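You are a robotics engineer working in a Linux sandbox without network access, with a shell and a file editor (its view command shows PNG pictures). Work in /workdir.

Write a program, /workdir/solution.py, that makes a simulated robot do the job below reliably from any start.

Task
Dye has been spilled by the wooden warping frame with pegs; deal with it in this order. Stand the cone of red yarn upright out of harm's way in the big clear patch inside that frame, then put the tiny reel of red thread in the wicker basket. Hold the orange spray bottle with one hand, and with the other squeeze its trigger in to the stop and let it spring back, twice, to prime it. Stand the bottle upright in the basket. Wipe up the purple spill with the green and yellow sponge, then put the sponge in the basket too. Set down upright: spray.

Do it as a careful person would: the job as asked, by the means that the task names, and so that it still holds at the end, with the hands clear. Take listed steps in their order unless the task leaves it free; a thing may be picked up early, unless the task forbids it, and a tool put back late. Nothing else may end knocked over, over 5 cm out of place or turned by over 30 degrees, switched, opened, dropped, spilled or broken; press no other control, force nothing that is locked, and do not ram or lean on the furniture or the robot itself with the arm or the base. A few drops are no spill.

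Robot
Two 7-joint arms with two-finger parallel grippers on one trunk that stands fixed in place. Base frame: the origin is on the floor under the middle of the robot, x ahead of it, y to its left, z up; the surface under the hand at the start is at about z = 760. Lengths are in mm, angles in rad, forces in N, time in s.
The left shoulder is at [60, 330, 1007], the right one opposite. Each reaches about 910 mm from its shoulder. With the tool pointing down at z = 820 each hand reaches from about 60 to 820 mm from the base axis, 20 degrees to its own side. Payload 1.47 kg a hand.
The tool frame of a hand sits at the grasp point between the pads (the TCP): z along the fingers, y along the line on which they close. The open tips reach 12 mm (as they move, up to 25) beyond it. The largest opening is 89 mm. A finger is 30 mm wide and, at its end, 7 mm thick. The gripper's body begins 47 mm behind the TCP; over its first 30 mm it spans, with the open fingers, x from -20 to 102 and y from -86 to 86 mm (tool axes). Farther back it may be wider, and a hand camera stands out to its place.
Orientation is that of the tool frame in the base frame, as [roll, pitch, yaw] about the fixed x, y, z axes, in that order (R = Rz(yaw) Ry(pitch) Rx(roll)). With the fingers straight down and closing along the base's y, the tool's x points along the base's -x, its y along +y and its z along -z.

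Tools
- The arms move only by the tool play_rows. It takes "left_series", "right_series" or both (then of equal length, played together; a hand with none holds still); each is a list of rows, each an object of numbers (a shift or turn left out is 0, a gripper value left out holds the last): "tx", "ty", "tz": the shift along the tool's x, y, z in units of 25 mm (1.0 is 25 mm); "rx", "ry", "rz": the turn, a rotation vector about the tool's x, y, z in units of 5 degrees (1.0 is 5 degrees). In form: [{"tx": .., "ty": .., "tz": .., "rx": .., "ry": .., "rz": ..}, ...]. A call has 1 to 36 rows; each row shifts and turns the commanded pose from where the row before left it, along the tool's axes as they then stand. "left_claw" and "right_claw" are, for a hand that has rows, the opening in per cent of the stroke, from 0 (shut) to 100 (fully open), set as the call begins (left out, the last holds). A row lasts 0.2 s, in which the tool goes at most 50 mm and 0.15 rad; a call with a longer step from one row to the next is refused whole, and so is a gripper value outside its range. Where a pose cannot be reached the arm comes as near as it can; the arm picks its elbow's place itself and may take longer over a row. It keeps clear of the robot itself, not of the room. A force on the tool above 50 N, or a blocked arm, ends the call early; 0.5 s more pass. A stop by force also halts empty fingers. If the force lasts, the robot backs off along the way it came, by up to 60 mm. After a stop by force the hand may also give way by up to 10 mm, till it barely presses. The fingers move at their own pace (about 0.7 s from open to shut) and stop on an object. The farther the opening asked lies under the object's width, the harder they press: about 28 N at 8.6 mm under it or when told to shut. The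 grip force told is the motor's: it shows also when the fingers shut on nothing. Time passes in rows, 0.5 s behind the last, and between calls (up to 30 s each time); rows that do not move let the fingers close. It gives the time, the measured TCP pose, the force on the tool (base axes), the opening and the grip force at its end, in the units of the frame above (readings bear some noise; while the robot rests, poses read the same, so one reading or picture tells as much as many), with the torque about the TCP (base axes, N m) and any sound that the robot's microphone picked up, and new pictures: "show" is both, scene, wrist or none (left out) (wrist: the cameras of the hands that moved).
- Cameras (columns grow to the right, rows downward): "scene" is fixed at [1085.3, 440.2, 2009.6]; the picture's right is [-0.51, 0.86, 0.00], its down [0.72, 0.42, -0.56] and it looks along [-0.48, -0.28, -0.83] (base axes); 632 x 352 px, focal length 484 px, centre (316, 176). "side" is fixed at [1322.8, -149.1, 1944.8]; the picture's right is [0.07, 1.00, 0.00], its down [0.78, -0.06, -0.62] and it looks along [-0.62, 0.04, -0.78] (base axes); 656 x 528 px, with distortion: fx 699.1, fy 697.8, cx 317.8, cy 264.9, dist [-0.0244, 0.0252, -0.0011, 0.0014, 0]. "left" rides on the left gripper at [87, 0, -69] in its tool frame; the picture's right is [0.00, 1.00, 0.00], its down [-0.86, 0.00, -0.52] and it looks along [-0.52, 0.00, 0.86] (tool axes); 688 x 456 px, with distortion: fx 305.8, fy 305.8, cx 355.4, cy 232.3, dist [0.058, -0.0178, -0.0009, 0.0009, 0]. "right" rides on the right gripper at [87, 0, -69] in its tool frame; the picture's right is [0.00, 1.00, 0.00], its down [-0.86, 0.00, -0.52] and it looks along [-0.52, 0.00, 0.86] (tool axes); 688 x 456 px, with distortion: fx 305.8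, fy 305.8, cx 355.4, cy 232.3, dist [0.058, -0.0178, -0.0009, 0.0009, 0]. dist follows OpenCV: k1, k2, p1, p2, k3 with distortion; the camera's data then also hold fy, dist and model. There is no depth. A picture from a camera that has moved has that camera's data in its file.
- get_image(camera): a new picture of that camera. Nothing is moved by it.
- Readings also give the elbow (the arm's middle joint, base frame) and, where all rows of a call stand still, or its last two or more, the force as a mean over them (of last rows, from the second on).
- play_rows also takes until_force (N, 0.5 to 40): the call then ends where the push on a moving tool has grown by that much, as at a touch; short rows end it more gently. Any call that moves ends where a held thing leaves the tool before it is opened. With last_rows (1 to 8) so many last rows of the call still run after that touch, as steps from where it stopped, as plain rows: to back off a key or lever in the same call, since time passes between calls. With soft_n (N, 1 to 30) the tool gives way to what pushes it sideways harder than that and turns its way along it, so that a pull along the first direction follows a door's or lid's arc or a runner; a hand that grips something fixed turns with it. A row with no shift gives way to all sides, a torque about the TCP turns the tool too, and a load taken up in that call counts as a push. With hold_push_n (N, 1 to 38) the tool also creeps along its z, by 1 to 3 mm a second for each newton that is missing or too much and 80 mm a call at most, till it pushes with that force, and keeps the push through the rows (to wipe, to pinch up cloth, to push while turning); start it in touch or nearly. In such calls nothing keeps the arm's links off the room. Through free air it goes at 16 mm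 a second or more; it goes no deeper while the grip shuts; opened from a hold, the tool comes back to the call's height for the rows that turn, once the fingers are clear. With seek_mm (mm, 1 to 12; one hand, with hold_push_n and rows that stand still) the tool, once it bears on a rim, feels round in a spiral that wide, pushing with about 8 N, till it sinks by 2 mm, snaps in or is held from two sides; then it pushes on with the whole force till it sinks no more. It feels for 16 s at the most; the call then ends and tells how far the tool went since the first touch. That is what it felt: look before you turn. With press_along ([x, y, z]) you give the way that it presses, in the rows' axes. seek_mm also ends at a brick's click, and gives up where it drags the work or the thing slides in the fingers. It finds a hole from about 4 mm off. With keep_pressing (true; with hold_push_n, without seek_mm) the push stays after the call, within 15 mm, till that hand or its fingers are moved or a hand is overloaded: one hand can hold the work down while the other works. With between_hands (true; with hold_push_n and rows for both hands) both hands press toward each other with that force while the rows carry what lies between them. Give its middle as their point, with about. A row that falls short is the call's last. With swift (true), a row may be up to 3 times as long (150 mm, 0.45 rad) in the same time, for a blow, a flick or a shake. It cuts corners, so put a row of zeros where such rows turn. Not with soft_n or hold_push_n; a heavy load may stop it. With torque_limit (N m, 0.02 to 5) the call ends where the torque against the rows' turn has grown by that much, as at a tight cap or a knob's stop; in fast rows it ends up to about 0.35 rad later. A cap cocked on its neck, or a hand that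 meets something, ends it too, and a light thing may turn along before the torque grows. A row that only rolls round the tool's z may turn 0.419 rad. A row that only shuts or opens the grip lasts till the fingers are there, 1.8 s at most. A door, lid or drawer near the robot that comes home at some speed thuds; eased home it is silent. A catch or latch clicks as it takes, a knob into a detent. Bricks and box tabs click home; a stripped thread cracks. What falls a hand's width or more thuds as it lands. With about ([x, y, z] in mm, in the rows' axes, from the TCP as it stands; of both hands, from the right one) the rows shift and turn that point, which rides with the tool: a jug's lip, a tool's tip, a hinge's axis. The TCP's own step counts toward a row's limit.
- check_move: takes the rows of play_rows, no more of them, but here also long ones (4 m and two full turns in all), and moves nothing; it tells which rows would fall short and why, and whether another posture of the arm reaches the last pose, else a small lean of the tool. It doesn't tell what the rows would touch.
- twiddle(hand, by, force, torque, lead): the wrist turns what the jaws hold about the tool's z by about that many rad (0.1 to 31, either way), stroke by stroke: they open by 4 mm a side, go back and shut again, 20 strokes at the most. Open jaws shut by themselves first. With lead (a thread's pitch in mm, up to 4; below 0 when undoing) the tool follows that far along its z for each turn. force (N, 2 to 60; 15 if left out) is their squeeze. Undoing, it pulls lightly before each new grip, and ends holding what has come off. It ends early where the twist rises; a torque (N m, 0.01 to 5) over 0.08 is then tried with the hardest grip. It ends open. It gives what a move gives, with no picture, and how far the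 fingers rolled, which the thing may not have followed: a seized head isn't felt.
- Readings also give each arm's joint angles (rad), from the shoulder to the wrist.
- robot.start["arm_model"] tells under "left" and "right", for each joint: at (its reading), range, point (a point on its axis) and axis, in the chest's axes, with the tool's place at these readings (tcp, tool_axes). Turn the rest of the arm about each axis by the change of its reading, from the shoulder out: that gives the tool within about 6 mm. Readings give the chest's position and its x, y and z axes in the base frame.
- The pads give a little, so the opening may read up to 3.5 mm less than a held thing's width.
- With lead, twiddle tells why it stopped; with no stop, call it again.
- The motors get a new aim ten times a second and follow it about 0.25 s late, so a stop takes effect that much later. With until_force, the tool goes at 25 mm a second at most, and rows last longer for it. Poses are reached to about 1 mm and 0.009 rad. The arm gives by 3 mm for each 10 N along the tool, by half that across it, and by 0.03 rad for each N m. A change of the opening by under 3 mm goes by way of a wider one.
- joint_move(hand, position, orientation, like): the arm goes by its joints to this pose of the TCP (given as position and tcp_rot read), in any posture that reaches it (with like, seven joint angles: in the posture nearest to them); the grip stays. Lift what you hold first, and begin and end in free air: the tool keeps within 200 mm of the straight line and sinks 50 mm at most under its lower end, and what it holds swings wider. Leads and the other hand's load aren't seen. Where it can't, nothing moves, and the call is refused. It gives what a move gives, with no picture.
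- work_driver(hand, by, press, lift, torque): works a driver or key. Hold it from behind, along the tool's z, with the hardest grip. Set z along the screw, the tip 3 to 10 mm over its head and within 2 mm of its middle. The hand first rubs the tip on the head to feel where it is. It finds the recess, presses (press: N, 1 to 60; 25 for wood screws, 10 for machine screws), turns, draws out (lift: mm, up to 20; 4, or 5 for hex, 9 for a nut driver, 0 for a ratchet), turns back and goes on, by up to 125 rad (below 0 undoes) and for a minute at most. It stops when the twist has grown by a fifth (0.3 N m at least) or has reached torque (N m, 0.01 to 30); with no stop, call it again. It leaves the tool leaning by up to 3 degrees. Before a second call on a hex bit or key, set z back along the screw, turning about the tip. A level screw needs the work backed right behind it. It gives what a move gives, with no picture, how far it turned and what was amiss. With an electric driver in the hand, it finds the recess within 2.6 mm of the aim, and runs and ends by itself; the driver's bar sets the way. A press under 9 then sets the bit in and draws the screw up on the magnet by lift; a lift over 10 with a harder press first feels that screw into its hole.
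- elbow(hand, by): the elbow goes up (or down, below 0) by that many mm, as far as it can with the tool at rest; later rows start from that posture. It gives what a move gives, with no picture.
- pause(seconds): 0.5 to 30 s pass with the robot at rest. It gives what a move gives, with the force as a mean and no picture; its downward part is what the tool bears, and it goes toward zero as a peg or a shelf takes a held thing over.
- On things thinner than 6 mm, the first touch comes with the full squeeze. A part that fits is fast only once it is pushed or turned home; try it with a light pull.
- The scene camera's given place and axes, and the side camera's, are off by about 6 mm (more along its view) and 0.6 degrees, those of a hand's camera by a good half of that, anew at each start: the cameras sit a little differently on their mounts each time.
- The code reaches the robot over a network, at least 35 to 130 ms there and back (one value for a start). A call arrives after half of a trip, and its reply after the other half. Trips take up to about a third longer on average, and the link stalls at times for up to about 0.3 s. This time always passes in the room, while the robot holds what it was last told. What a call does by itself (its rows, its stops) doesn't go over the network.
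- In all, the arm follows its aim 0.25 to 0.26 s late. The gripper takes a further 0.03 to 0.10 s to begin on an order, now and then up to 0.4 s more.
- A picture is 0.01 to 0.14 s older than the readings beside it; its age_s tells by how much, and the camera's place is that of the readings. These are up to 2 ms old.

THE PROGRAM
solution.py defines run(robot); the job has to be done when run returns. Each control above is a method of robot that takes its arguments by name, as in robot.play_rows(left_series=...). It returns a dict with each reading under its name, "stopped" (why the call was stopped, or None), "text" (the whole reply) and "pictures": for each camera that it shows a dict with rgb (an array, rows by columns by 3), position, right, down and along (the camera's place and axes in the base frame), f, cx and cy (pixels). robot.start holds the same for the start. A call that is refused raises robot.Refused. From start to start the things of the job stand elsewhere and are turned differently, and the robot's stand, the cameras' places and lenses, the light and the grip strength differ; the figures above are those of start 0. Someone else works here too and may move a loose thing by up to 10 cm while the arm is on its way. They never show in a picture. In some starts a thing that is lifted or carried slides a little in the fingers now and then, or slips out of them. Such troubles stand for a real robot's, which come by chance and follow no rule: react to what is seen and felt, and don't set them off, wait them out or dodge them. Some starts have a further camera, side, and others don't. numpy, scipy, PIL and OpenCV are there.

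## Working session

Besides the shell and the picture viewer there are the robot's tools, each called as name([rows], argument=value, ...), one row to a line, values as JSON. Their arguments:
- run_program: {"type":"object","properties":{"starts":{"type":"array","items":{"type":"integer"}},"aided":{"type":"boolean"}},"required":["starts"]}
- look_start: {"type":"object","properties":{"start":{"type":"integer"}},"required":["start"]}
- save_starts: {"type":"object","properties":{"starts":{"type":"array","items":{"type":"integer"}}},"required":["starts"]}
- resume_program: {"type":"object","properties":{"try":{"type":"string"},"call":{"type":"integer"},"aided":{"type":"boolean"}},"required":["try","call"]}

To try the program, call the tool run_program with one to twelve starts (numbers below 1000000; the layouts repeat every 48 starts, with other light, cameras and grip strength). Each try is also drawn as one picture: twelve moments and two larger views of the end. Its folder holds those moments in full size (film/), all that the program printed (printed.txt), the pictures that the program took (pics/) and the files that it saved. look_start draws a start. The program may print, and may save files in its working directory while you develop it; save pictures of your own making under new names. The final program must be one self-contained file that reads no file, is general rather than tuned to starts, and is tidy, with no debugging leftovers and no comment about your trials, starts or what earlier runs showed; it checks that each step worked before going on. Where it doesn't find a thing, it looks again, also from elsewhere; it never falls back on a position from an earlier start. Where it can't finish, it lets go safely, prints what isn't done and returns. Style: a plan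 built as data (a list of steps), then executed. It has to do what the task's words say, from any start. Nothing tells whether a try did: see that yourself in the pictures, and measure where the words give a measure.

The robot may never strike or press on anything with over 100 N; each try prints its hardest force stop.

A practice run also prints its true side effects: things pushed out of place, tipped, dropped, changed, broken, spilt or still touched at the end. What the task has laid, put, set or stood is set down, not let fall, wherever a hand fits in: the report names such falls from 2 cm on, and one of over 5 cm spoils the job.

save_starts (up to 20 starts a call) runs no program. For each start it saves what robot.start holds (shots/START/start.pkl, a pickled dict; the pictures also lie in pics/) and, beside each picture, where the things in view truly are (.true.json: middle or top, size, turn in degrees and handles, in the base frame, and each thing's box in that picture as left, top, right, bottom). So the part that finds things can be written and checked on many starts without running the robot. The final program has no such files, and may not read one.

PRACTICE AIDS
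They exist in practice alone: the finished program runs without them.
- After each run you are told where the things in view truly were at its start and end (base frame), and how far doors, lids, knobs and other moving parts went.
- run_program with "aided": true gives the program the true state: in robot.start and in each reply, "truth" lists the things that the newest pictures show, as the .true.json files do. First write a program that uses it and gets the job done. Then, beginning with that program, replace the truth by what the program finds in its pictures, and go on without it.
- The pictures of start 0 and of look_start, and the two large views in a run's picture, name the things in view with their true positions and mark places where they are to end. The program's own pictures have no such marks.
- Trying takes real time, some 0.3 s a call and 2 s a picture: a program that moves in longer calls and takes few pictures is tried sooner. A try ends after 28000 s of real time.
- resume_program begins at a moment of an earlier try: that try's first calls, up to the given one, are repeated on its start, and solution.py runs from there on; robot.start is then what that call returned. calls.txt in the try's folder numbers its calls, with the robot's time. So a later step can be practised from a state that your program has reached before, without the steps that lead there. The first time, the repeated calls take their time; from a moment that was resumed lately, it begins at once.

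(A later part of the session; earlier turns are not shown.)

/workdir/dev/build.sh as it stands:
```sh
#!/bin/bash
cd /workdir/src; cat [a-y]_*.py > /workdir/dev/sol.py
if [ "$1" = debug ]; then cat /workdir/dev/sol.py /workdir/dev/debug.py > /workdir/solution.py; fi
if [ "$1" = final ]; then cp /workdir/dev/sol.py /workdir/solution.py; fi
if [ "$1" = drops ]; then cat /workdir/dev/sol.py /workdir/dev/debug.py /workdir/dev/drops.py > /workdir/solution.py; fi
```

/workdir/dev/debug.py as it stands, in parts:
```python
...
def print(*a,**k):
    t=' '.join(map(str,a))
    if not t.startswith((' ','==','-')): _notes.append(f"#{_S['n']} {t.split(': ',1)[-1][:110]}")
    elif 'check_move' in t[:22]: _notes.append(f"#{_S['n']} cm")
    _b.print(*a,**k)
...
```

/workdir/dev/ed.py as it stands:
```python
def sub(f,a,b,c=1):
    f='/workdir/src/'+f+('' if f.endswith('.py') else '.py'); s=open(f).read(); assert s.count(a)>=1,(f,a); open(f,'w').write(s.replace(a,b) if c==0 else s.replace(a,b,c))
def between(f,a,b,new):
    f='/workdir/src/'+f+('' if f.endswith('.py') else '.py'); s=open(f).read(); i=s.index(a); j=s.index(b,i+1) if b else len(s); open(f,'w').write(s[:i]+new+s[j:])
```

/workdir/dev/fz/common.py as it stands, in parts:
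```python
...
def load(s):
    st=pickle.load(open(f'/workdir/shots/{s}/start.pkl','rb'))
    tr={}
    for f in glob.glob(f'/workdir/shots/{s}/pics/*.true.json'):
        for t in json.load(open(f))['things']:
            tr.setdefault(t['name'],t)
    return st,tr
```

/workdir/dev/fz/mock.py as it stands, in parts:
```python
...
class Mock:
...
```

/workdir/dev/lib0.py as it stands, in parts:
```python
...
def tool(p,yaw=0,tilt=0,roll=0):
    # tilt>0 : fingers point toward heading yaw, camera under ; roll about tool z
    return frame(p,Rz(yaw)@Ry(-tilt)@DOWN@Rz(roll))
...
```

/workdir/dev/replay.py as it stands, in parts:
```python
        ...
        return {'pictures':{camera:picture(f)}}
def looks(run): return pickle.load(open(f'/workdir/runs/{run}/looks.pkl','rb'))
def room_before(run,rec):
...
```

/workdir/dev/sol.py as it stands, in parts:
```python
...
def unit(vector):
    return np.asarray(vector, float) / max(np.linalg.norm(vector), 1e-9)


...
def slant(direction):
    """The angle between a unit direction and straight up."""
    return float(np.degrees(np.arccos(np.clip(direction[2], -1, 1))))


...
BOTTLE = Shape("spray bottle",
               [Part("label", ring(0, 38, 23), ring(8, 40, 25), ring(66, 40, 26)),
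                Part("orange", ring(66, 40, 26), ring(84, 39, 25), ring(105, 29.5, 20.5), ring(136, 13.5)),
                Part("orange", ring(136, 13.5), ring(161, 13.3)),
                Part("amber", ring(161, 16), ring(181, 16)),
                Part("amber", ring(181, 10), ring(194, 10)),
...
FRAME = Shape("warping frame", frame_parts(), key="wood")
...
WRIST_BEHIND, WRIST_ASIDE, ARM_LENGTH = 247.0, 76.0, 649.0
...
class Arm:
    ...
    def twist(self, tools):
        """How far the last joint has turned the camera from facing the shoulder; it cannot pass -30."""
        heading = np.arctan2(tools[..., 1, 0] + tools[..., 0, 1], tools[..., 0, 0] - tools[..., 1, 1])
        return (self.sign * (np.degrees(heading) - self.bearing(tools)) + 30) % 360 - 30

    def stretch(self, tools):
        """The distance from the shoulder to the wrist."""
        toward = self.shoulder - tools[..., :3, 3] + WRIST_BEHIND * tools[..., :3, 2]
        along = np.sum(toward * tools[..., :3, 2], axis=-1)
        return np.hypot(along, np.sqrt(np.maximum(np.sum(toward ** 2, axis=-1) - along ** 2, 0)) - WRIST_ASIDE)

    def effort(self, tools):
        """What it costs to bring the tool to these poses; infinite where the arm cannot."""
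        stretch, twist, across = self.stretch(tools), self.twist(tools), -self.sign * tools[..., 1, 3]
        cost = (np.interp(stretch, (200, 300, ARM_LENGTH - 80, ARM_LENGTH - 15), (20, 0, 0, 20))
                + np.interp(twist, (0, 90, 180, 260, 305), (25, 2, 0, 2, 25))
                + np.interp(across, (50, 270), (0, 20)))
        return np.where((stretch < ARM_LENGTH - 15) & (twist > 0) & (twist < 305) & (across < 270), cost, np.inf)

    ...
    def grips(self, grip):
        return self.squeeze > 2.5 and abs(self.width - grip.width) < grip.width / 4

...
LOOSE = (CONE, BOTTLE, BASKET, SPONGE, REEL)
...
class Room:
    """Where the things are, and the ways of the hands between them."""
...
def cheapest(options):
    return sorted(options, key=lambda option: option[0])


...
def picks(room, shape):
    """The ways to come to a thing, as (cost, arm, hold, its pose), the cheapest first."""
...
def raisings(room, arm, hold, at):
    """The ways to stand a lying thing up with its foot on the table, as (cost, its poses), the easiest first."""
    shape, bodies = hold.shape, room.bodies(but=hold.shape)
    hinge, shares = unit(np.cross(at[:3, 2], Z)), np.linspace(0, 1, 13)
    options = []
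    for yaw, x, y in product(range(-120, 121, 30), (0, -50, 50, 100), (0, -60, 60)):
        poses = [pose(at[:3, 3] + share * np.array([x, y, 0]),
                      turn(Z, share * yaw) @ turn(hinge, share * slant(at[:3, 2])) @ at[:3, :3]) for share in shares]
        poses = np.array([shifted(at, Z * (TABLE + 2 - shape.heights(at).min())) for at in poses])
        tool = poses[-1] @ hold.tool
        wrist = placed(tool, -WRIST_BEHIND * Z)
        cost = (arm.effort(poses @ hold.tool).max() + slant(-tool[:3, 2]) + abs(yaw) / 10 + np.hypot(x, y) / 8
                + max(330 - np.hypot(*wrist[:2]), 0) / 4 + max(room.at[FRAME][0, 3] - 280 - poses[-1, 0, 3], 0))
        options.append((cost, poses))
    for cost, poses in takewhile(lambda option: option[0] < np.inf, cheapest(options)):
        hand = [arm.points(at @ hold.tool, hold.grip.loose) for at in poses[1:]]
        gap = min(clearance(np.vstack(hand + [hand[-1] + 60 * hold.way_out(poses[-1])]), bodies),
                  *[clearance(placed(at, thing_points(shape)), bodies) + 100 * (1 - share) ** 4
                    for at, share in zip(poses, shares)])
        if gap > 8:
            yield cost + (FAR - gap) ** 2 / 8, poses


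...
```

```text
-------------------------------------------------------------------------------------------------------------------------------------------------------------------------------------------------------------------------------------------------------------------------------------------------------------------------------------------------------------------------------------------------------------------------------------------------------------------------------------------------------------------------------------------------------------------------------------------------------------------------------------------------------------------------------------------------------------------------------------------------------------------------------------------------------------------------------------------------------------------------------------------------------------------------------------------------------------------------------------------------------------------------------------------------------------------------------------------------------------------------------------------------------------------------------------------------------------------------------------------------------------------------------------------------------------------------------------------------------------------------------------------------------------------------------------------------------------------------------------------------------------------------------------------------------------------------------------------------------------------------------------------------------------------------------------------------------------------------------------------------------------------------------------------------------------------------------------------------------------------------------------------------------------------------------------------------------------------------------------------------------------------------------------------------------------------------------------------------------------------------------------------------------------------------------------------------------------------------------------------------------------------------------------------------------------------------------------------------------------------------------------------------------------------------------------------------------------------------------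----------------------------------------------------------------------------------------------
#195 The job is done.

start 149: the program ran to its end; ended at 439 s after 233 calls; force stops 0; side effects: none; picture: runs/028_start149/film.png
truly, at the start (base frame, mm): small yarn cone middle [464.0, 99.0, 847.0], turned 164.0 degrees; space inside the warping board top [700.0, 120.0, 760.0], turned -90.0 degrees; thread spool middle [446.0, -178.0, 781.0], turned -61.0 degrees; wicker basket middle [350.0, 308.0, 805.0], turned 165.0 degrees; stain remover spray middle [259.0, -203.0, 782.0], turned -38.0 degrees; stain remover spray trigger middle [194.0, -238.0, 775.0], turned to -0.0 degrees (shut 0.0, open 20.0); basket top [350.0, 308.0, 768.0], turned 165.0 degrees; sponge middle [288.0, 58.0, 776.0]; taut yarn hank middle [576.0, 0.0, 813.0], turned -90.0 degrees
truly, at the end (base frame, mm): small yarn cone middle [682.0, 88.0, 847.0], turned 178.0 degrees; space inside the warping board top [700.0, 120.0, 760.0], turned -90.0 degrees; thread spool middle [378.0, 260.0, 789.0], turned -61.0 degrees; wicker basket middle [350.0, 308.0, 805.0], turned 165.0 degrees; stain remover spray middle [301.0, 292.0, 880.0], turned -60.0 degrees; stain remover spray trigger middle [285.0, 319.0, 948.0], turned to -0.0 degrees (shut 0.0, open 20.0); basket top [350.0, 308.0, 768.0], turned 165.0 degrees; sponge middle [376.0, 323.0, 784.0]
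truly, parts that move: stain remover spray trigger turns from 0 (shut) to 20 (open) degrees: -0 at the start, -0 to 20 on the way, -0 at the end; yarn scale tare button slides from 0 (shut) to 2 (open) mm: -0 at the start, -0 to -0 on the way, -0 at the end
-----------------------------------------------------------------------------------------------------------------------------------------------------------------------------------------------------------------------------------------------------------------------------------------------------------------------------------------------------------------------------------------------------------------------------------------------------------------------------------------------------------------------------------------------------------------------------------------------------------------------------------------------------------------------------------------------------------------------------------------------------------------------------------------------------------------------------------------------------------------------------------------------------------------------------------------------------------------------------------------------------------------------------------------------------------------------------------------------------------------------------------------------------------------------------------------------------------------------------------------------------------------------------------------------------------------------------------------------------------------------------------------------------------------------------------------------------------------------------------------------------------------------------------------------------------------------------------------------------------------------------------------------------------------------------------------------------------------------------------------------------------------------------------------------------------------------------------------------------------------------------------------------------------------------------------------------------------------------------------------------------------------------------------------------------------------------------------------------------------------------------------------------------------------------------------------------------------------------------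-------------------------------------------------------------------------------------------------------
#66 cm | #67 cm | #68 cm | #69 cm | #70 cm | #71 cm | #72 cm | #73 cm | #89 the right arm stopped in row 5 (right hand): the arm was blocked (upper arm on something outside); the command | #114 the spray bottle slid in the fingers | #233 The job is done.

start 150: the program ran to its end; ended at 490 s after 270 calls; force stops 0; side effects: none; picture: runs/028_start150/film.png
truly, at the start (base frame, mm): small yarn cone middle [475.0, -52.0, 847.0], turned 2.0 degrees; space inside the warping board top [750.0, 20.0, 760.0], turned -90.0 degrees; thread spool middle [280.0, -282.0, 781.0], turned -74.0 degrees; wicker basket middle [388.0, 165.0, 805.0], turned 175.0 degrees; stain remover spray middle [425.0, -367.0, 872.0], turned 81.0 degrees; stain remover spray trigger middle [420.0, -398.0, 940.0], turned to -0.0 degrees (shut 0.0, open 20.0); basket top [388.0, 165.0, 768.0], turned 175.0 degrees; sponge middle [328.0, -86.0, 776.0]; taut yarn hank middle [626.0, -100.0, 813.0], turned -90.0 degrees
truly, at the end (base frame, mm): small yarn cone middle [741.0, -1.0, 848.0], turned 0.0 degrees; space inside the warping board top [750.0, 20.0, 760.0], turned -90.0 degrees; thread spool middle [418.0, 193.0, 782.0], turned 39.0 degrees; wicker basket middle [386.0, 166.0, 805.0], turned 174.0 degrees; stain remover spray middle [340.0, 143.0, 880.0], turned -50.0 degrees; stain remover spray trigger middle [321.0, 166.0, 948.0], turned to -0.0 degrees (shut 0.0, open 20.0); basket top [386.0, 166.0, 768.0], turned 174.0 degrees; sponge middle [406.0, 180.0, 806.0]
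truly, parts that move: stain remover spray trigger turns from 0 (shut) to 20 (open) degrees: -0 at the start, -0 to 20 on the way, -0 at the end
----------------------------------------------------------------------------------------------------------------------------------------------------------------------------------------------------------------------------------------------------------------------------------------------------------------------------------------------------------------------------------------------------------------------------------------------------------------------------------------------------------------------------------------------------------------------------------------------------------------------------------------------------------------------------------------------------------------------------------------------------------------------------------------------------------------------------------------------------------------------------------------------------------------------------------------------------------------------------------------------------------------------------------------------------------------------------------------------------------------------------------------------------------------------------------------------------------------------------------------------------------------------------------------------------------------------------------------------------------------------------------------------------------------------------------------------------------------------------------------------------------------------------------------------------------------------------------------------------------------------------------------------------------------------------------------------------------------------------------------------------------------------------------------------------------------------------------------------------------------------------------------------------------------------------------------------------------------------------------------------------------------------------------------------------------------------------------------------------------------------------------------------------------------------------------------------------------------------------------------------------------------------------------------------------------------------------------------------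-------------------------------------------------------
#29 the cone of red yarn touched something on its way | #64 cm | #65 cm | #80 the reel of red thread slipped out of the fingers | #95 the left hand touched something | #270 The job is done.

start 151: the program ran to its end; ended at 360 s after 188 calls; force stops 0; side effects: none; picture: runs/028_start151/film.png
truly, at the start (base frame, mm): small yarn cone middle [535.0, 69.0, 847.0], turned -79.0 degrees; space inside the warping board top [800.0, 70.0, 760.0], turned -90.0 degrees; thread spool middle [377.0, 99.0, 781.0], turned -113.0 degrees; wicker basket middle [460.0, 230.0, 805.0], turned -90.0 degrees; stain remover spray middle [507.0, -261.0, 872.0], turned 158.0 degrees; stain remover spray trigger middle [535.0, -273.0, 940.0], turned to -0.0 degrees (shut 0.0, open 20.0); basket top [460.0, 230.0, 768.0], turned -90.0 degrees; sponge middle [368.0, -55.0, 776.0]
truly, at the end (base frame, mm): small yarn cone middle [798.0, 51.0, 847.0], turned -65.0 degrees; space inside the warping board top [800.0, 70.0, 760.0], turned -90.0 degrees; thread spool middle [408.0, 183.0, 789.0], turned 36.0 degrees; wicker basket middle [457.0, 230.0, 805.0], turned -91.0 degrees; stain remover spray middle [430.0, 273.0, 880.0], turned -136.0 degrees; stain remover spray trigger middle [452.0, 295.0, 948.0], turned to -0.0 degrees (shut 0.0, open 20.0); basket top [457.0, 230.0, 768.0], turned -91.0 degrees; sponge middle [476.0, 210.0, 784.0]
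truly, parts that move: stain remover spray trigger turns from 0 (shut) to 20 (open) degrees: -0 at the start, -0 to 20 on the way, -0 at the end
----------------------------------------------------------------------------------------------------------------------------------------------------------------------------------------------------------------------------------------------------------------------------------------------------------------------------------------------------------------------------------------------------------------------------------------------------------------------------------------------------------------------------------------------------------------------------------------------------------------------------------------------------------------------------------------------------------------------------------------------------------------------------------------------------------------------------------------------------------------------------------------------------------------------------------------------------------------------------------------------------------------------------------------------------------------------------------------------------------------------------------------------------------------------------------------------------------------------------------------------------------------------------------------------------------------------------------------------------------------------------------------------------------------------------------------------------------------------------------------------------------------------------------------------------------------------------------------------------------------------------------------------------------------------------------------------------------------------------------------------------------------------------------------------------------------------------------------------------------------------------------------------------------------------------------------------------------------------------------------------------------------------------------------------------------------------------------------------------------------------------------------------------------------------------------------------------------------------------------------------------------------------------------------------------------------------------------------------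-------------------------------------------------------------------------------------------------------------------------------------------------------------------------------------------------------------------------------
#188 The job is done.

start 152: the program ran to its end; ended at 384 s after 183 calls; force stops 0; side effects: none; picture: runs/028_start152/film.png
truly, at the start (base frame, mm): small yarn cone middle [550.0, 30.0, 847.0], turned -90.0 degrees; space inside the warping board top [800.0, 70.0, 760.0], turned -90.0 degrees; thread spool middle [336.0, -339.0, 781.0], turned 124.0 degrees; wicker basket middle [422.0, 212.0, 805.0], turned -66.0 degrees; stain remover spray middle [412.0, -218.0, 872.0], turned -145.0 degrees; stain remover spray trigger middle [437.0, -201.0, 940.0], turned to -0.0 degrees (shut 0.0, open 20.0); basket top [422.0, 212.0, 768.0], turned -66.0 degrees; sponge middle [400.0, -41.0, 776.0]; taut yarn hank middle [676.0, -50.0, 813.0], turned -90.0 degrees
truly, at the end (base frame, mm): small yarn cone middle [795.0, 57.0, 847.0], turned -75.0 degrees; space inside the warping board top [800.0, 70.0, 760.0], turned -90.0 degrees; thread spool middle [438.0, 266.0, 789.0], turned 73.0 degrees; wicker basket middle [421.0, 214.0, 805.0], turned -67.0 degrees; stain remover spray middle [375.0, 228.0, 880.0], turned 70.0 degrees; stain remover spray trigger middle [365.0, 199.0, 948.0], turned to -0.0 degrees (shut 0.0, open 20.0); basket top [421.0, 214.0, 768.0], turned -67.0 degrees; sponge middle [446.0, 202.0, 784.0]
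truly, parts that move: stain remover spray trigger turns from 0 (shut) to 20 (open) degrees: -0 at the start, -0 to 20 on the way, -0 at the end
----------------------------------------------------------------------------------------------------------------------------------------------------------------------------------------------------------------------------------------------------------------------------------------------------------------------------------------------------------------------------------------------------------------------------------------------------------------------------------------------------------------------------------------------------------------------------------------------------------------------------------------------------------------------------------------------------------------------------------------------------------------------------------------------------------------------------------------------------------------------------------------------------------------------------------------------------------------------------------------------------------------------------------------------------------------------------------------------------------------------------------------------------------------------------------------------------------------------------------------------------------------------------------------------------------------------------------------------------------------------------------------------------------------------------------------------------------------------------------------------------------------------------------------------------------------------------------------------------------------------------------------------------------------------------------------------------------------------------------------------------------------------------------------------------------------------------------------------------------------------------------------------------------------------------------------------------------------------------------------------------------------------------------------------------------------------------------------------------------------------------------------------------------------------------------------------------------------------------------------------------------------------------------------------------------------------------------------------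-------------------------------------------------------------------------------------------------------------------------------------------------------------------------------------------------------------------------------
#183 The job is done.

start 153: the program ran to its end; ended at 372 s after 184 calls; force stops 0; side effects: none; picture: runs/028_start153/film.png
truly, at the start (base frame, mm): small yarn cone middle [514.0, 45.0, 847.0], turned 36.0 degrees; space inside the warping board top [800.0, 70.0, 760.0], turned -90.0 degrees; thread spool middle [392.0, -236.0, 781.0], turned -146.0 degrees; wicker basket middle [431.0, 238.0, 805.0], turned -104.0 degrees; stain remover spray middle [373.0, -355.0, 872.0], turned 15.0 degrees; stain remover spray trigger middle [343.0, -363.0, 940.0], turned to -0.0 degrees (shut 0.0, open 20.0); basket top [431.0, 238.0, 768.0], turned -104.0 degrees; sponge middle [400.0, -92.0, 776.0]; taut yarn hank middle [676.0, -50.0, 813.0], turned -90.0 degrees
truly, at the end (base frame, mm): small yarn cone middle [786.0, 47.0, 847.0], turned 50.0 degrees; space inside the warping board top [800.0, 70.0, 760.0], turned -90.0 degrees; thread spool middle [463.0, 192.0, 789.0], turned -140.0 degrees; wicker basket middle [431.0, 238.0, 805.0], turned -104.0 degrees; stain remover spray middle [383.0, 224.0, 880.0], turned -59.0 degrees; stain remover spray trigger middle [368.0, 250.0, 948.0], turned to -0.0 degrees (shut 0.0, open 20.0); basket top [431.0, 238.0, 768.0], turned -104.0 degrees; sponge middle [454.0, 253.0, 784.0]
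truly, parts that move: stain remover spray trigger turns from 0 (shut) to 20 (open) degrees: -0 at the start, -0 to 20 on the way, -0 at the end
----------------------------------------------------------------------------------------------------------------------------------------------------------------------------------------------------------------------------------------------------------------------------------------------------------------------------------------------------------------------------------------------------------------------------------------------------------------------------------------------------------------------------------------------------------------------------------------------------------------------------------------------------------------------------------------------------------------------------------------------------------------------------------------------------------------------------------------------------------------------------------------------------------------------------------------------------------------------------------------------------------------------------------------------------------------------------------------------------------------------------------------------------------------------------------------------------------------------------------------------------------------------------------------------------------------------------------------------------------------------------------------------------------------------------------------------------------------------------------------------------------------------------------------------------------------------------------------------------------------------------------------------------------------------------------------------------------------------------------------------------------------------------------------------------------------------------------------------------------------------------------------------------------------------------------------------------------------------------------------------------------------------------------------------------------------------------------------------------------------------------------------------------------------------------------------------------------------------------------------------------------------------------------------------------------------------------------------------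------------------------------------------------------------------------------------------------------------------------------------------------------------------------------------
#79 the spray bottle slid in the fingers | #184 The job is done.

start 154: the program ran to its end; ended at 372 s after 180 calls; force stops 0; side effects: none; picture: runs/028_start154/film.png
truly, at the start (base frame, mm): small yarn cone middle [442.0, 43.0, 847.0], turned -108.0 degrees; space inside the warping board top [750.0, 70.0, 760.0], turned -90.0 degrees; thread spool middle [404.0, -350.0, 781.0], turned -122.0 degrees; wicker basket middle [369.0, 233.0, 805.0], turned 105.0 degrees; stain remover spray middle [400.0, -483.0, 872.0], turned 66.0 degrees; stain remover spray trigger middle [387.0, -511.0, 940.0], turned to -0.0 degrees (shut 0.0, open 20.0); basket top [369.0, 233.0, 768.0], turned 105.0 degrees; sponge middle [299.0, -133.0, 776.0]
truly, at the end (base frame, mm): small yarn cone middle [744.0, 52.0, 848.0], turned -109.0 degrees; space inside the warping board top [750.0, 70.0, 760.0], turned -90.0 degrees; thread spool middle [389.0, 282.0, 789.0], turned 4.0 degrees; wicker basket middle [364.0, 232.0, 805.0], turned 106.0 degrees; stain remover spray middle [314.0, 246.0, 880.0], turned 60.0 degrees; stain remover spray trigger middle [299.0, 220.0, 948.0], turned to -0.0 degrees (shut 0.0, open 20.0); basket top [364.0, 232.0, 768.0], turned 106.0 degrees; sponge middle [389.0, 218.0, 784.0]; yarn scale tare button middle [594.0, 705.0, 781.0], slid to -0.0 (shut 0.0, open 2.0)
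truly, parts that move: stain remover spray trigger turns from 0 (shut) to 20 (open) degrees: -0 at the start, -0 to 20 on the way, -0 at the end; yarn scale tare button slides from 0 (shut) to 2 (open) mm: -0 at the start, -0 to -0 on the way, -0 at the end
-----------------------------------------------------------------------------------------------------------------------------------------------------------------------------------------------------------------------------------------------------------------------------------------------------------------------------------------------------------------------------------------------------------------------------------------------------------------------------------------------------------------------------------------------------------------------------------------------------------------------------------------------------------------------------------------------------------------------------------------------------------------------------------------------------------------------------------------------------------------------------------------------------------------------------------------------------------------------------------------------------------------------------------------------------------------------------------------------------------------------------------------------------------------------------------------------------------------------------------------------------------------------------------------------------------------------------------------------------------------------------------------------------------------------------------------------------------------------------------------------------------------------------------------------------------------------------------------------------------------------------------------------------------------------------------------------------------------------------------------------------------------------------------------------------------------------------------------------------------------------------------------------------------------------------------------------------------------------------------------------------------------------------------------------------------------------------------------------------------------------------------------------------------------------------------------------------------------------------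------------------------------------------------------------------------------------------------------------------------------------------------------------------------------------------------------------------------------------------------------------------------------------------------------------------------------------------------
#180 The job is done.
```

```bash
cd /workdir/dev; grep -v " image " /workdir/runs/028_start149/printed.txt | awk '{ if (match($0,/^  #[0-9]+/)) n=substr($0,4,RLENGTH-3)+0; if (n>=63 && n<=112) print }' | cut -c1-330 | sed -e 's/, /,/g'; grep -l "blocked" /workdir/runs/*/printed.txt
```

```text
  #66 check_move right hand would fall short: row 8,9,10,11 (row 8: joint 2,4 at its end (1 is at the shoulder); short by 43.0 mm and 0.0 rad; another posture of the arm reaches the last pose)
  #67 check_move right hand would fall short: row 8,9,10,11,12 (row 8: joint 2,4 at its end (1 is at the shoulder); short by 43.0 mm and 0.0 rad; another posture of the arm reaches the last pose)
  #68 check_move right hand would fall short: row 8,9,10,11 (row 8: joint 2,4 at its end (1 is at the shoulder); short by 43.0 mm and 0.0 rad; another posture of the arm reaches the last pose)
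  #69 check_move right hand would fall short: row 9,10,21 (row 9: joint 2,4 at its end (1 is at the shoulder); short by 118.0 mm and 0.0 rad; another posture of the arm reaches the last pose)
  #70 check_move right hand would fall short: row 9,10,20,21 (row 9: joint 2,4 at its end (1 is at the shoulder); short by 118.0 mm and 0.0 rad; another posture of the arm reaches the last pose)
  #71 check_move right hand would fall short: row 9,10 (row 9: joint 2,4 at its end (1 is at the shoulder); short by 118.0 mm and 0.0 rad; another posture of the arm reaches the last pose)
  #72 check_move right hand would fall short: row 9,20,21 (row 9: joint 2,4 at its end (1 is at the shoulder); short by 51.0 mm and 0.0 rad; another posture of the arm reaches the last pose)
  #73 check_move right hand would fall short: row 9,20,21 (row 9: joint 2,4 at its end (1 is at the shoulder); short by 51.0 mm and 0.0 rad; another posture of the arm reaches the last pose)
  #75 t=138 r 2r {'right_claw': 50.6} at [350,-509,1101] tilt 0 w 44.4 g 0 F [-0.3,-0.4,0.0] el [-20,-307,1292] [fingers <take <stand_up]  
  #76 t=142 r 21r  at [234,-254,1032] tilt 5 w 44.4 g 0 F [0.3,0.3,0.2] el [-152,-454,1177] [move <travel <come_to]  
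     look ('right',) 0.1s: bottle[261,-201,782] sl95 e[2,2,0] Tsl95  
  #78 t=143 r 1r  at [233,-254,1031] tilt 5 w 44.4 g 0 F [-0.5,0.0,0.0] el [-151,-453,1178] [move <come_to <take]  
  #79 t=151 r 36r {'until_force': 6.0} at [242,-242,855] tilt 5 w 44.4 g 0 F [0.2,-1.1,0.8] el [-135,-442,1198] [move <feel <come_to]  
  #80 t=152 r 3r {'until_force': 6.0} at [243,-242,840] tilt 5 w 44.4 g 0 F [-0.4,0.0,-0.2] el [-111,-475,1204] [move <feel <come_to]  
     look ('right',) 0.1s: bottle[260,-202,782] sl95 e[1,1,0] Tsl95  
  #82 t=156 r 9r {'until_force': 6.0} at [243,-240,795] tilt 5 w 44.4 g 0 F [0.0,0.6,-0.8] el [4,-610,1090] [move <feel <come_to]  
     look ('right',) 0.1s: bottle[260,-202,782] sl95 e[1,1,0] Tsl95  
  #84 t=157 r 2r {'right_claw': 0.0} at [243,-240,795] tilt 5 w 33.0 g 25 F [1.0,-1.4,0.4] el [4,-610,1090] [fingers <take <stand_up]  
  #86 t=164 r 28r  at [345,-107,912] tilt 90 w 33.0 g 25 F [-0.5,-1.2,-5.7] el [183,-69,1086] [move <tip_up <stand_up]  
  #87 t=166 r 12r {'until_force': 3.0} at [345,-106,911] tilt 90 w 33.0 g 24 F [-1.2,-0.3,-3.4] el [182,-69,1082] [move <lower <tip_up] STOP stopped in row 3 (right hand): the force on the tool changed by as much as was asked; the commanded pose now l 
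  #88 t=167 r 2r {'right_claw': 50.6} at [345,-106,910] tilt 90 w 45.1 g 0 F [-0.3,0.3,1.1] el [184,-72,1080] [fingers <let_go <leave]  
  #89 t=168 r 5r  at [374,-69,912] tilt 89 w 45.1 g 0 F [-0.3,0.0,-0.4] el [244,-92,1009] [move <back_off <leave] STOP stopped in row 5 (right hand): the arm was blocked (upper arm on something outside); the commanded pose is now 
prime the spray bottle: the right arm stopped in row 5 (right hand): the arm was blocked (upper arm on something outside); the commanded pose is now the measured one
  #90 t=170 r 2r {'right_claw': 61.8} at [374,-69,912] tilt 89 w 55.1 g 0 F [-0.2,0.6,-0.2] el [241,-91,1014] [fingers <recover]  
  #91 t=172 r 8r  at [375,-70,1030] tilt 89 w 55.1 g 0 F [-0.3,-0.4,-1.2] el [237,-96,1049] [move <back_off <recover]  
  #92 t=177 r 25r  at [350,-509,1101] tilt 0 w 55.1 g 0 F [0.0,-0.3,-0.1] el [194,-149,1198] [move <travel <park]  
  #93 elbow {'hand': 'right','by': 93.79999999999995} -> [19,-242,1291] 
  #95 t=183 l 15r  at [391,304,1040] tilt 0 w 40.3 g 0 F [1.0,-0.3,-0.3] el [-27,225,1271] [move <travel <look_at]  
     look ('left',) 0.1s: basket[350,310,804] e[0,2,0] a0; sponge[291,62,776] e[3,4,0] a-0; reel[378,265,790] e[0,3,0]  
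  #97 t=187 l 15r  at [348,510,1102] tilt 0 w 40.3 g 0 F [-0.5,-0.1,0.7] el [52,213,1281] [move <travel <park]  
     look ('scene','left','right') 2.5s: bottle[318,-152,872] e[-1,-9,0] a-2; basket[350,310,804] e[0,2,0] a0; sponge[291,62,776] e[3,4,0] a-0  
  #102 t=192 l 2r {'left_claw': 78.7} at [348,510,1102] tilt 0 w 69.8 g 0 F [-0.3,0.4,-0.3] el [52,213,1281] [fingers <take <take_for]  
  #103 t=196 l 20r  at [327,-153,1042] tilt 10 w 69.8 g 0 F [0.3,-0.3,0.2] el [-22,145,1225] [move <travel <come_to]  
     look ('left',) 0.1s: bottle[320,-142,872] e[1,1,0] a0; basket[350,310,804] e[0,2,0] a0; sponge[291,62,776] e[3,4,0] a-0  
  #105 t=197 l 1r  at [327,-146,1041] tilt 10 w 69.8 g 0 F [-0.3,1.3,0.5] el [-30,149,1227] [move <come_to <take]  
  #106 t=199 l 5r {'until_force': 6.0} at [326,-148,1022] tilt 10 w 69.8 g 0 F [-0.9,0.5,0.1] el [-36,146,1222] [move <feel <come_to]  
     look ('left',) 0.1s: bottle[320,-142,872] e[1,1,0] a-0; basket[350,310,804] e[0,2,0] a0; sponge[291,62,776] e[3,4,0] a-0  
  #108 t=202 l 10r {'until_force': 6.0} at [327,-146,972] tilt 10 w 69.8 g 0 F [-0.1,-0.5,0.6] el [-41,139,1211] [move <feel <come_to]  
     look ('left',) 0.2s: bottle[318,-141,872] e[-1,2,0] a0; basket[346,312,804] e[-4,4,0] a2; sponge[291,62,776] e[3,4,0] a-0  
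  #110 t=203 l 1r {'until_force': 6.0} at [326,-145,976] tilt 10 w 69.8 g 0 F [-0.1,0.4,0.7] el [-46,145,1212] [move <feel <come_to]  
  #111 t=204 l 2r {'left_claw': 0.0} at [325,-145,977] tilt 10 w 24.2 g 25 F [-0.4,0.4,-0.6] el [-45,144,1214] [fingers <take <take_for]  
  #112 t=206 l 3r  at [325,-146,993] tilt 10 w 24.2 g 25 F [1.5,1.2,-4.5] el [-43,146,1219] [move <take_for <fetch]  
/workdir/runs/028_start149/printed.txt
```

View /workdir/runs/028_start149/film.png

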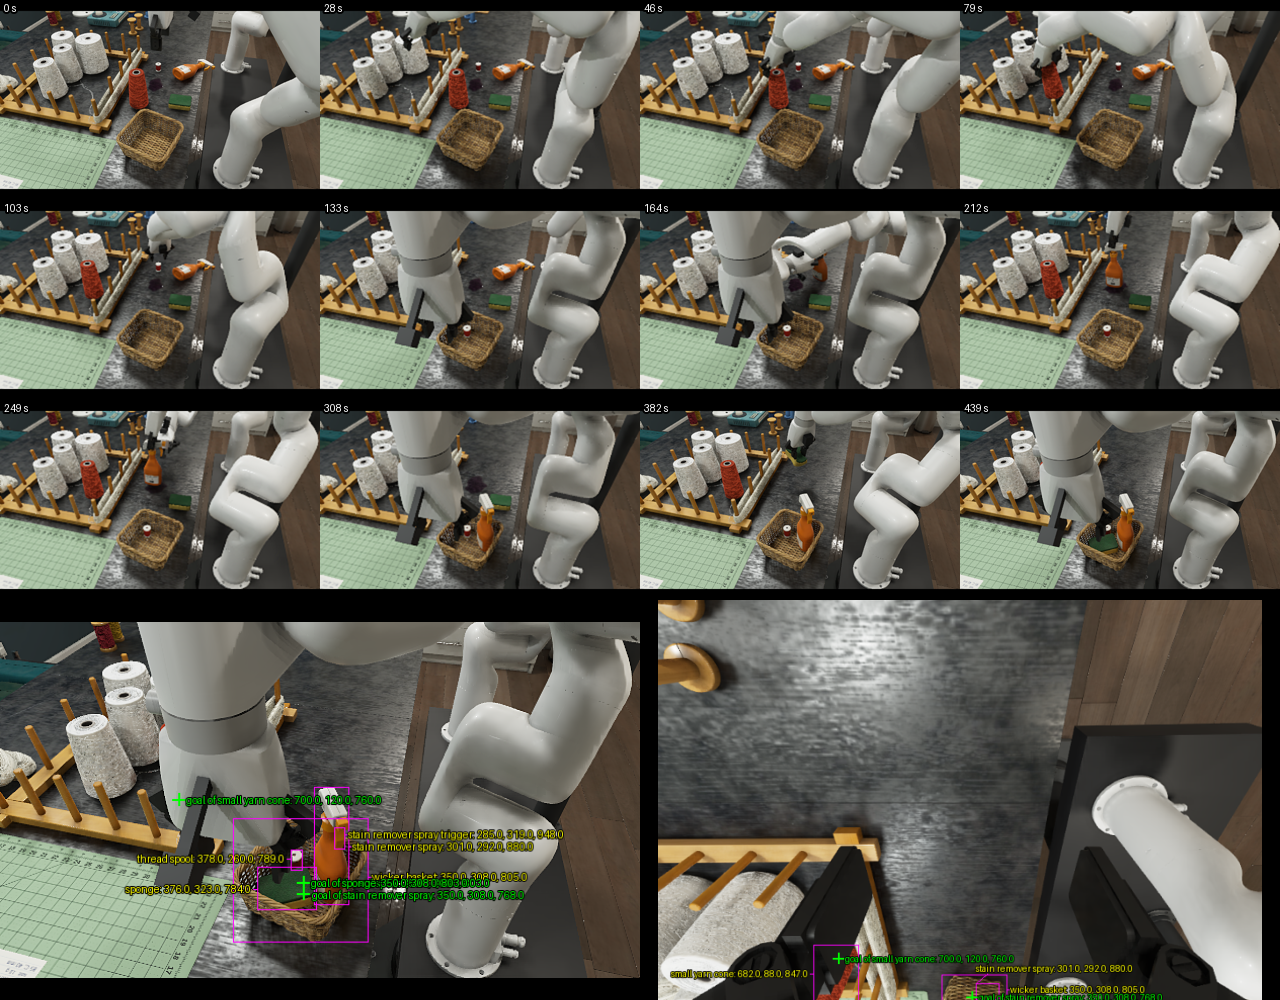

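```bash
cd /workdir/runs; for r in $(grep -l "tip_up" */printed.txt); do echo $r; grep -E "tip_up|stand_up|back_off <leave <lower|check_move" $r | grep -v "image" | cut -c1-170 | sed -e 's/, /,/g' | awk '/check_move/{c++; next} /tip_up|stand_up/{f=1; print (c?"("c" cm) ":"") $0; c=0; next} f{print; f=0}' | grep -v "come_to\|fingers <take" | head -6; done 2>&1 | tail -50; cat /workdir/dev/fz/f2.txt | grep -c "job is done";  cat /workdir/dev/fz/f2.txt | grep -v "job is done" | grep -v -E '^[0-9]+ [0-9]+s' | sort | uniq -c; grep -h '!!' /workdir/dev/fz/f2.txt | cut -c1-300
```

```text
019_start5/printed.txt
  #64 t=120 l 1r  at [226,-256,1033] tilt 5 w 45.3 g 0 F [-0.2,-0.9,1.1] el [42,111,1205] [move <take <stand_up]  
  #72 t=140 l 28r  at [342,-104,914] tilt 90 w 32.6 g 26 F [0.1,-0.8,-5.2] el [199,166,1215] [move <tip_up <stand_up]  
  #73 t=142 l 13r {'until_force': 3.0} at [342,-104,911] tilt 90 w 32.6 g 26 F [0.0,-0.3,-4.0] el [203,164,1210] [move <lower <tip_up] STOP stopped in row 4 (left h
024_start53/printed.txt
(2 cm)   #90 t=163 r 36r  at [324,-111,916] tilt 79 w 32.6 g 28 F [-0.4,-0.5,-5.4] el [174,-565,1146] [move <tip_up <stand_up]  
  #91 t=164 r 4r  at [337,-136,913] tilt 90 w 32.6 g 28 F [0.8,1.0,-1.2] el [136,-599,1116] [move <tip_up <stand_up]  
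  #92 t=165 r 12r {'until_force': 3.0} at [337,-135,913] tilt 90 w 32.6 g 28 F [0.1,0.2,-4.3] el [135,-599,1114] [move <lower <tip_up] STOP stopped in row 2 (right 
028_start149/printed.txt
  #86 t=164 r 28r  at [345,-107,912] tilt 90 w 33.0 g 25 F [-0.5,-1.2,-5.7] el [183,-69,1086] [move <tip_up <stand_up]  
  #87 t=166 r 12r {'until_force': 3.0} at [345,-106,911] tilt 90 w 33.0 g 24 F [-1.2,-0.3,-3.4] el [182,-69,1082] [move <lower <tip_up] STOP stopped in row 3 (right
52
```

```bash
cd /workdir/dev; cat > e3.py <<'E'
from ed import *
sub('h_carry','''        cost = (arm.effort(poses @ hold.tool).max() + slant(-tool[:3, 2]) + abs(yaw) / 10 + np.hypot(x, y) / 8
                + max(330 - np.hypot(*wrist[:2]), 0) / 4 + max(room.at[FRAME][0, 3] - 280 - poses[-1, 0, 3], 0))
''','''        reaching_over = max(tool[:3, 2] @ unit(arm.shoulder - tool[:3, 3]), 0)
        cost = (arm.effort(poses @ hold.tool).max() + slant(-tool[:3, 2]) + abs(yaw) / 10 + np.hypot(x, y) / 8
                + max(330 - np.hypot(*wrist[:2]), 0) / 4 + max(room.at[FRAME][0, 3] - 280 - poses[-1, 0, 3], 0)
                + 150 * reaching_over)
''')
E
PYTHONPATH=. python3 e3.py; bash build.sh debug; cat > t9.py <<'E'
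import pickle,sys,warnings; warnings.simplefilter('ignore')
sys.argv=sys.argv[:1]
from mock import *
for run in ('028_start149','024_start53'):
    L=pickle.load(open(f'/workdir/runs/{run}/looks.pkl','rb'))
    rec=[l for l in L if l['n']>=63][0]
    m=Mock(5); room=Room(m); m.room=room
    for sh in (*LOOSE,FRAME): room.at[sh]=rec['before'][sh.name]
    ways=[(cost+later,arm,hold,at,poses) for cost,arm,hold,at in picks(room,BOTTLE)[:20] for later,poses in islice(raisings(room,arm,hold,at),3)]
    for c,arm,hold,at,poses in cheapest(ways)[:16]:
        t=poses[-1]@hold.tool
        print(run[-4:],round(c),arm.side,'tilt %.0f'%slant(-(at@hold.tool)[:3,2]),'grip',BOTTLE.grips.index(hold.grip),'end',t[:3,3].round(),t[:3,2].round(1),'stretch0 %.0f tw %.0f'%(arm.stretch(at@hold.tool),arm.twist(at@hold.tool)))
E
python3 t9.py
```

```text
t149 155 right tilt 35 grip 3 end [ 344. -133.  920.] [-0.3  0.8 -0.5] stretch0 36 tw 111
t149 159 right tilt 25 grip 3 end [ 345. -134.  918.] [-0.4  0.9 -0.3] stretch0 48 tw 129
t149 161 right tilt 35 grip 3 end [ 394. -133.  920.] [-0.3  0.8 -0.5] stretch0 36 tw 111
t149 163 right tilt 35 grip 3 end [ 344. -193.  920.] [-0.3  0.8 -0.5] stretch0 36 tw 111
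t149 166 right tilt 15 grip 3 end [ 345. -135.  915.] [-0.4  0.9 -0.2] stretch0 78 tw 142
t149 166 right tilt 25 grip 3 end [ 395. -134.  918.] [-0.4  0.9 -0.3] stretch0 48 tw 129
t149 167 right tilt 25 grip 3 end [ 345. -194.  918.] [-0.4  0.9 -0.3] stretch0 48 tw 129
t149 172 right tilt 15 grip 3 end [ 395. -135.  915.] [-0.4  0.9 -0.2] stretch0 78 tw 142
t149 173 right tilt 15 grip 3 end [ 345. -195.  915.] [-0.4  0.9 -0.2] stretch0 78 tw 142
t149 174 right tilt 5 grip 3 end [ 345. -135.  912.] [-0.4  0.9  0. ] stretch0 117 tw 151
t149 175 left tilt 15 grip 2 end [ 349. -106.  915.] [-0.6 -0.8 -0.2] stretch0 566 tw 129
t149 175 left tilt 15 grip 2 end [ 341. -103.  915.] [-0.1 -1.  -0.2] stretch0 566 tw 129
t149 177 left tilt 5 grip 2 end [ 349. -106.  912.] [-0.6 -0.8 -0. ] stretch0 537 tw 126
t149 179 left tilt 15 grip 2 end [349. -46. 915.] [-0.6 -0.8 -0.2] stretch0 566 tw 129
t149 180 right tilt 5 grip 3 end [ 395. -135.  912.] [-0.4  0.9  0. ] stretch0 117 tw 151
t149 181 right tilt 5 grip 3 end [ 345. -195.  912.] [-0.4  0.9  0. ] stretch0 117 tw 151
rt53 155 right tilt 35 grip 3 end [ 342. -136.  920.] [-0.3  0.8 -0.5] stretch0 32 tw 112
rt53 159 right tilt 25 grip 3 end [ 343. -137.  918.] [-0.3  0.9 -0.3] stretch0 42 tw 131
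rt53 161 right tilt 35 grip 3 end [ 392. -136.  920.] [-0.3  0.8 -0.5] stretch0 32 tw 112
rt53 163 right tilt 35 grip 3 end [ 342. -196.  920.] [-0.3  0.8 -0.5] stretch0 32 tw 112
rt53 165 right tilt 15 grip 3 end [ 343. -138.  915.] [-0.4  0.9 -0.2] stretch0 72 tw 144
rt53 166 right tilt 25 grip 3 end [ 393. -137.  918.] [-0.3  0.9 -0.3] stretch0 42 tw 131
rt53 167 right tilt 25 grip 3 end [ 343. -197.  918.] [-0.3  0.9 -0.3] stretch0 42 tw 131
rt53 172 right tilt 15 grip 3 end [ 393. -138.  915.] [-0.4  0.9 -0.2] stretch0 72 tw 144
rt53 173 right tilt 15 grip 3 end [ 343. -198.  915.] [-0.4  0.9 -0.2] stretch0 72 tw 144
rt53 173 right tilt 5 grip 3 end [ 343. -138.  912.] [-0.4  0.9  0. ] stretch0 112 tw 152
rt53 175 left tilt 15 grip 2 end [ 340. -106.  915.] [-0.2 -1.  -0.2] stretch0 564 tw 128
rt53 176 left tilt 15 grip 2 end [ 348. -109.  915.] [-0.6 -0.8 -0.2] stretch0 564 tw 128
rt53 180 right tilt 5 grip 3 end [ 393. -138.  912.] [-0.4  0.9  0. ] stretch0 112 tw 152
rt53 181 left tilt 15 grip 2 end [348. -49. 915.] [-0.6 -0.8 -0.2] stretch0 564 tw 128
rt53 181 right tilt 5 grip 3 end [ 343. -198.  912.] [-0.4  0.9  0. ] stretch0 112 tw 152
rt53 185 right tilt 5 grip 3 end [ 343. -138.  909.] [-0.4  0.9  0.2] stretch0 156 tw 158
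```

```bash
cd /workdir/dev; cat > e4.py <<'E'
from ed import *
sub('f_arm','np.interp(stretch, (200, 300, ARM_LENGTH - 80, ARM_LENGTH - 15), (20, 0, 0, 20))','np.interp(stretch, (50, 200, 300, ARM_LENGTH - 80, ARM_LENGTH - 15), (140, 20, 0, 0, 20))')
E
PYTHONPATH=. python3 e4.py; bash build.sh debug; python3 t9.py | head -5; python3 mock.py 5 6 | cut -c1-200
```

```text
t149 175 left tilt 15 grip 2 end [ 349. -106.  915.] [-0.6 -0.8 -0.2] stretch0 566 tw 129
t149 175 left tilt 15 grip 2 end [ 341. -103.  915.] [-0.1 -1.  -0.2] stretch0 566 tw 129
t149 177 left tilt 5 grip 2 end [ 349. -106.  912.] [-0.6 -0.8 -0. ] stretch0 537 tw 126
t149 179 left tilt 15 grip 2 end [349. -46. 915.] [-0.6 -0.8 -0.2] stretch0 566 tw 129
t149 185 left tilt 5 grip 2 end [ 341. -102.  912.] [-0.1 -1.  -0. ] stretch0 537 tw 126
The job is done.
5 16s calls 117 rows 985 pics 39 l takes cone(20,0,5), l takes reel(20,0,15), l takes spra(15,0,17), l takes spra(10,0,7), l takes spon(10,15,25) [[-40.0, 40.0, 8.0], [36.0, 36.0, 8.0], [-17.0, -17.0,
```

run_program(starts=[197,245,293,155,156,157,158,159,160,161,162,163], aided=true)

```text
start 197: the program ran to its end; ended at 626 s after 281 calls; force stops 0; side effects: sponge was laid on the spill, not wiped over it; picture: runs/029_start197/film.png
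truly, at the start (base frame, mm): small yarn cone middle [464.0, 99.0, 847.0], turned 164.0 degrees; space inside the warping board top [700.0, 120.0, 760.0], turned -90.0 degrees; thread spool middle [446.0, -178.0, 781.0], turned -61.0 degrees; wicker basket middle [350.0, 308.0, 805.0], turned 165.0 degrees; stain remover spray middle [259.0, -203.0, 782.0], turned -38.0 degrees; stain remover spray trigger middle [194.0, -238.0, 775.0], turned to -0.0 degrees (shut 0.0, open 20.0); basket top [350.0, 308.0, 768.0], turned 165.0 degrees; sponge middle [288.0, 58.0, 776.0]; taut yarn hank middle [576.0, 0.0, 813.0], turned -90.0 degrees
truly, at the end (base frame, mm): small yarn cone middle [692.0, 114.0, 847.0], turned 177.0 degrees; space inside the warping board top [700.0, 120.0, 760.0], turned -90.0 degrees; thread spool middle [375.0, 260.0, 789.0], turned -70.0 degrees; wicker basket middle [350.0, 308.0, 805.0], turned 165.0 degrees; stain remover spray middle [259.0, -203.0, 782.0], turned -38.0 degrees; stain remover spray trigger middle [194.0, -238.0, 775.0], turned to -0.0 degrees (shut 0.0, open 20.0); basket top [350.0, 308.0, 768.0], turned 165.0 degrees; sponge middle [288.0, 58.0, 776.0]; yarn scale tare button middle [544.0, 755.0, 781.0], slid to -0.0 (shut 0.0, open 2.0)
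truly, parts that move: stain remover spray trigger turns from 0 (shut) to 20 (open) degrees: -0 at the start, -0 to -0 on the way, -0 at the end; yarn scale tare button slides from 0 (shut) to 2 (open) mm: -0 at the start, -0 to -0 on the way, -0 at the end
---------------------------------------------------------------------------------------------------------------------------------------------------------------------------------------------------------------------------------------------------------------------------------------------------------------------------------------------------------------------------------------------------------------------------------------------------------------------------------------------------------------------------------------------------------------------------------------------------------------------------------------------------------------------------------------------------------------------------------------------------------------------------------------------------------------------------------------------------------------------------------------------------------------------------------------------------------------------------------------------------------------------------------------------------------------------------------------------------------------------------------------------------------------------------------------------------------------------------------------------------------------------------------------------------------------------------------------------------------------------------------------------------------------------------------------------------------------------------------------------------------------------------------------------------------------------------------------------------------------------------------------------------------------------------------------------------------------------------------------------------------------------------------------------------------------------------------------------------------------------------------------------------------------------------------------------------------------------------------------------------------------------------------------------------------------------------------------------
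#70 the left arm fell short | #89 the left arm fell short | #108 the left arm fell short | #127 the left arm fell short | #146 the left arm fell short | #165 the left arm fell short | #184 the left arm fell short | #203 the left arm fell short | #222 the left arm fell short | #241 the left arm fell short | #260 the left arm fell short | #279 the left arm fell short | #281 prime the spray bottle; stand the spray bottle in the basket; wipe up the spill; put the sponge in the basket;

start 245: the program ran to its end; ended at 514 s after 227 calls; force stops 0; side effects: none; picture: runs/029_start245/film.png
truly, at the start (base frame, mm): small yarn cone middle [464.0, 99.0, 847.0], turned 164.0 degrees; space inside the warping board top [700.0, 120.0, 760.0], turned -90.0 degrees; thread spool middle [446.0, -178.0, 781.0], turned -61.0 degrees; wicker basket middle [350.0, 308.0, 805.0], turned 165.0 degrees; stain remover spray middle [259.0, -203.0, 782.0], turned -38.0 degrees; stain remover spray trigger middle [194.0, -238.0, 775.0], turned to -0.0 degrees (shut 0.0, open 20.0); basket top [350.0, 308.0, 768.0], turned 165.0 degrees; sponge middle [288.0, 58.0, 776.0]; taut yarn hank middle [576.0, 0.0, 813.0], turned -90.0 degrees
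truly, at the end (base frame, mm): small yarn cone middle [691.0, 89.0, 847.0], turned -177.0 degrees; space inside the warping board top [700.0, 120.0, 760.0], turned -90.0 degrees; thread spool middle [385.0, 328.0, 789.0], turned -70.0 degrees; wicker basket middle [335.0, 282.0, 805.0], turned 164.0 degrees; stain remover spray middle [302.0, 320.0, 880.0], turned 28.0 degrees; stain remover spray trigger middle [275.0, 305.0, 948.0], turned to -0.0 degrees (shut 0.0, open 20.0); basket top [335.0, 282.0, 768.0], turned 164.0 degrees; sponge middle [351.0, 256.0, 784.0]
truly, parts that move: stain remover spray trigger turns from 0 (shut) to 20 (open) degrees: -0 at the start, -0 to 20 on the way, -0 at the end; yarn scale tare button slides from 0 (shut) to 2 (open) mm: -0 at the start, -0 to -0 on the way, -0 at the end
-----------------------------------------------------------------------------------------------------------------------------------------------------------------------------------------------------------------------------------------------------------------------------------------------------------------------------------------------------------------------------------------------------------------------------------------------------------------------------------------------------------------------------------------------------------------------------------------------------------------------------------------------------------------------------------------------------------------------------------------------------------------------------------------------------------------------------------------------------------------------------------------------------------------------------------------------------------------------------------------------------------------------------------------------------------------------------------------------------------------------------------------------------------------------------------------------------------------------------------------------------------------------------------------------------------------------------------------------------------------------------------------------------------------------------------------------------------------------------------------------------------------------------------------------------------------------------------------------------------------------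------------------------------------------------------------------------------------------------------------------------------------------------------------------------------------------------------------------------------------------------------------------------------------------------------------------------------------------------------------------------------------------------------------------------------------------------------------------------------------------------------------------------------------------------------------------------------------------------------------------------------------------------------------------------------------------------------------------------------------------------------------------------------------------------------------------------------------------------------------------------------------------------------------------------------------------------------
#227 The job is done.

start 293: the simulator could not run this start; take another

start 155: the simulator could not run this start; take another

start 156: the program ran to its end; ended at 409 s after 186 calls; force stops 0; side effects: none; picture: runs/029_start156/film.png
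truly, at the start (base frame, mm): small yarn cone middle [486.0, 53.0, 847.0], turned 175.0 degrees; space inside the warping board top [750.0, 70.0, 760.0], turned -90.0 degrees; thread spool middle [396.0, -266.0, 781.0], turned 118.0 degrees; wicker basket middle [406.0, 251.0, 805.0], turned -179.0 degrees; stain remover spray middle [318.0, -357.0, 872.0], turned -66.0 degrees; stain remover spray trigger middle [305.0, -329.0, 940.0], turned to -0.0 degrees (shut 0.0, open 20.0); basket top [406.0, 251.0, 768.0], turned -179.0 degrees; sponge middle [341.0, -122.0, 776.0]; taut yarn hank middle [626.0, -50.0, 813.0], turned -90.0 degrees
truly, at the end (base frame, mm): small yarn cone middle [752.0, 58.0, 847.0], turned -170.0 degrees; space inside the warping board top [750.0, 70.0, 760.0], turned -90.0 degrees; thread spool middle [369.0, 212.0, 789.0], turned 58.0 degrees; wicker basket middle [406.0, 253.0, 805.0], turned -180.0 degrees; stain remover spray middle [363.0, 284.0, 880.0], turned 46.0 degrees; stain remover spray trigger middle [342.0, 262.0, 948.0], turned to -0.0 degrees (shut 0.0, open 20.0); basket top [406.0, 253.0, 768.0], turned -180.0 degrees; sponge middle [426.0, 234.0, 784.0]; yarn scale tare button middle [594.0, 705.0, 781.0], slid to -0.0 (shut 0.0, open 2.0)
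truly, parts that move: stain remover spray trigger turns from 0 (shut) to 20 (open) degrees: -0 at the start, -0 to 20 on the way, -0 at the end; yarn scale tare button slides from 0 (shut) to 2 (open) mm: -0 at the start, -0 to -0 on the way, -0 at the end
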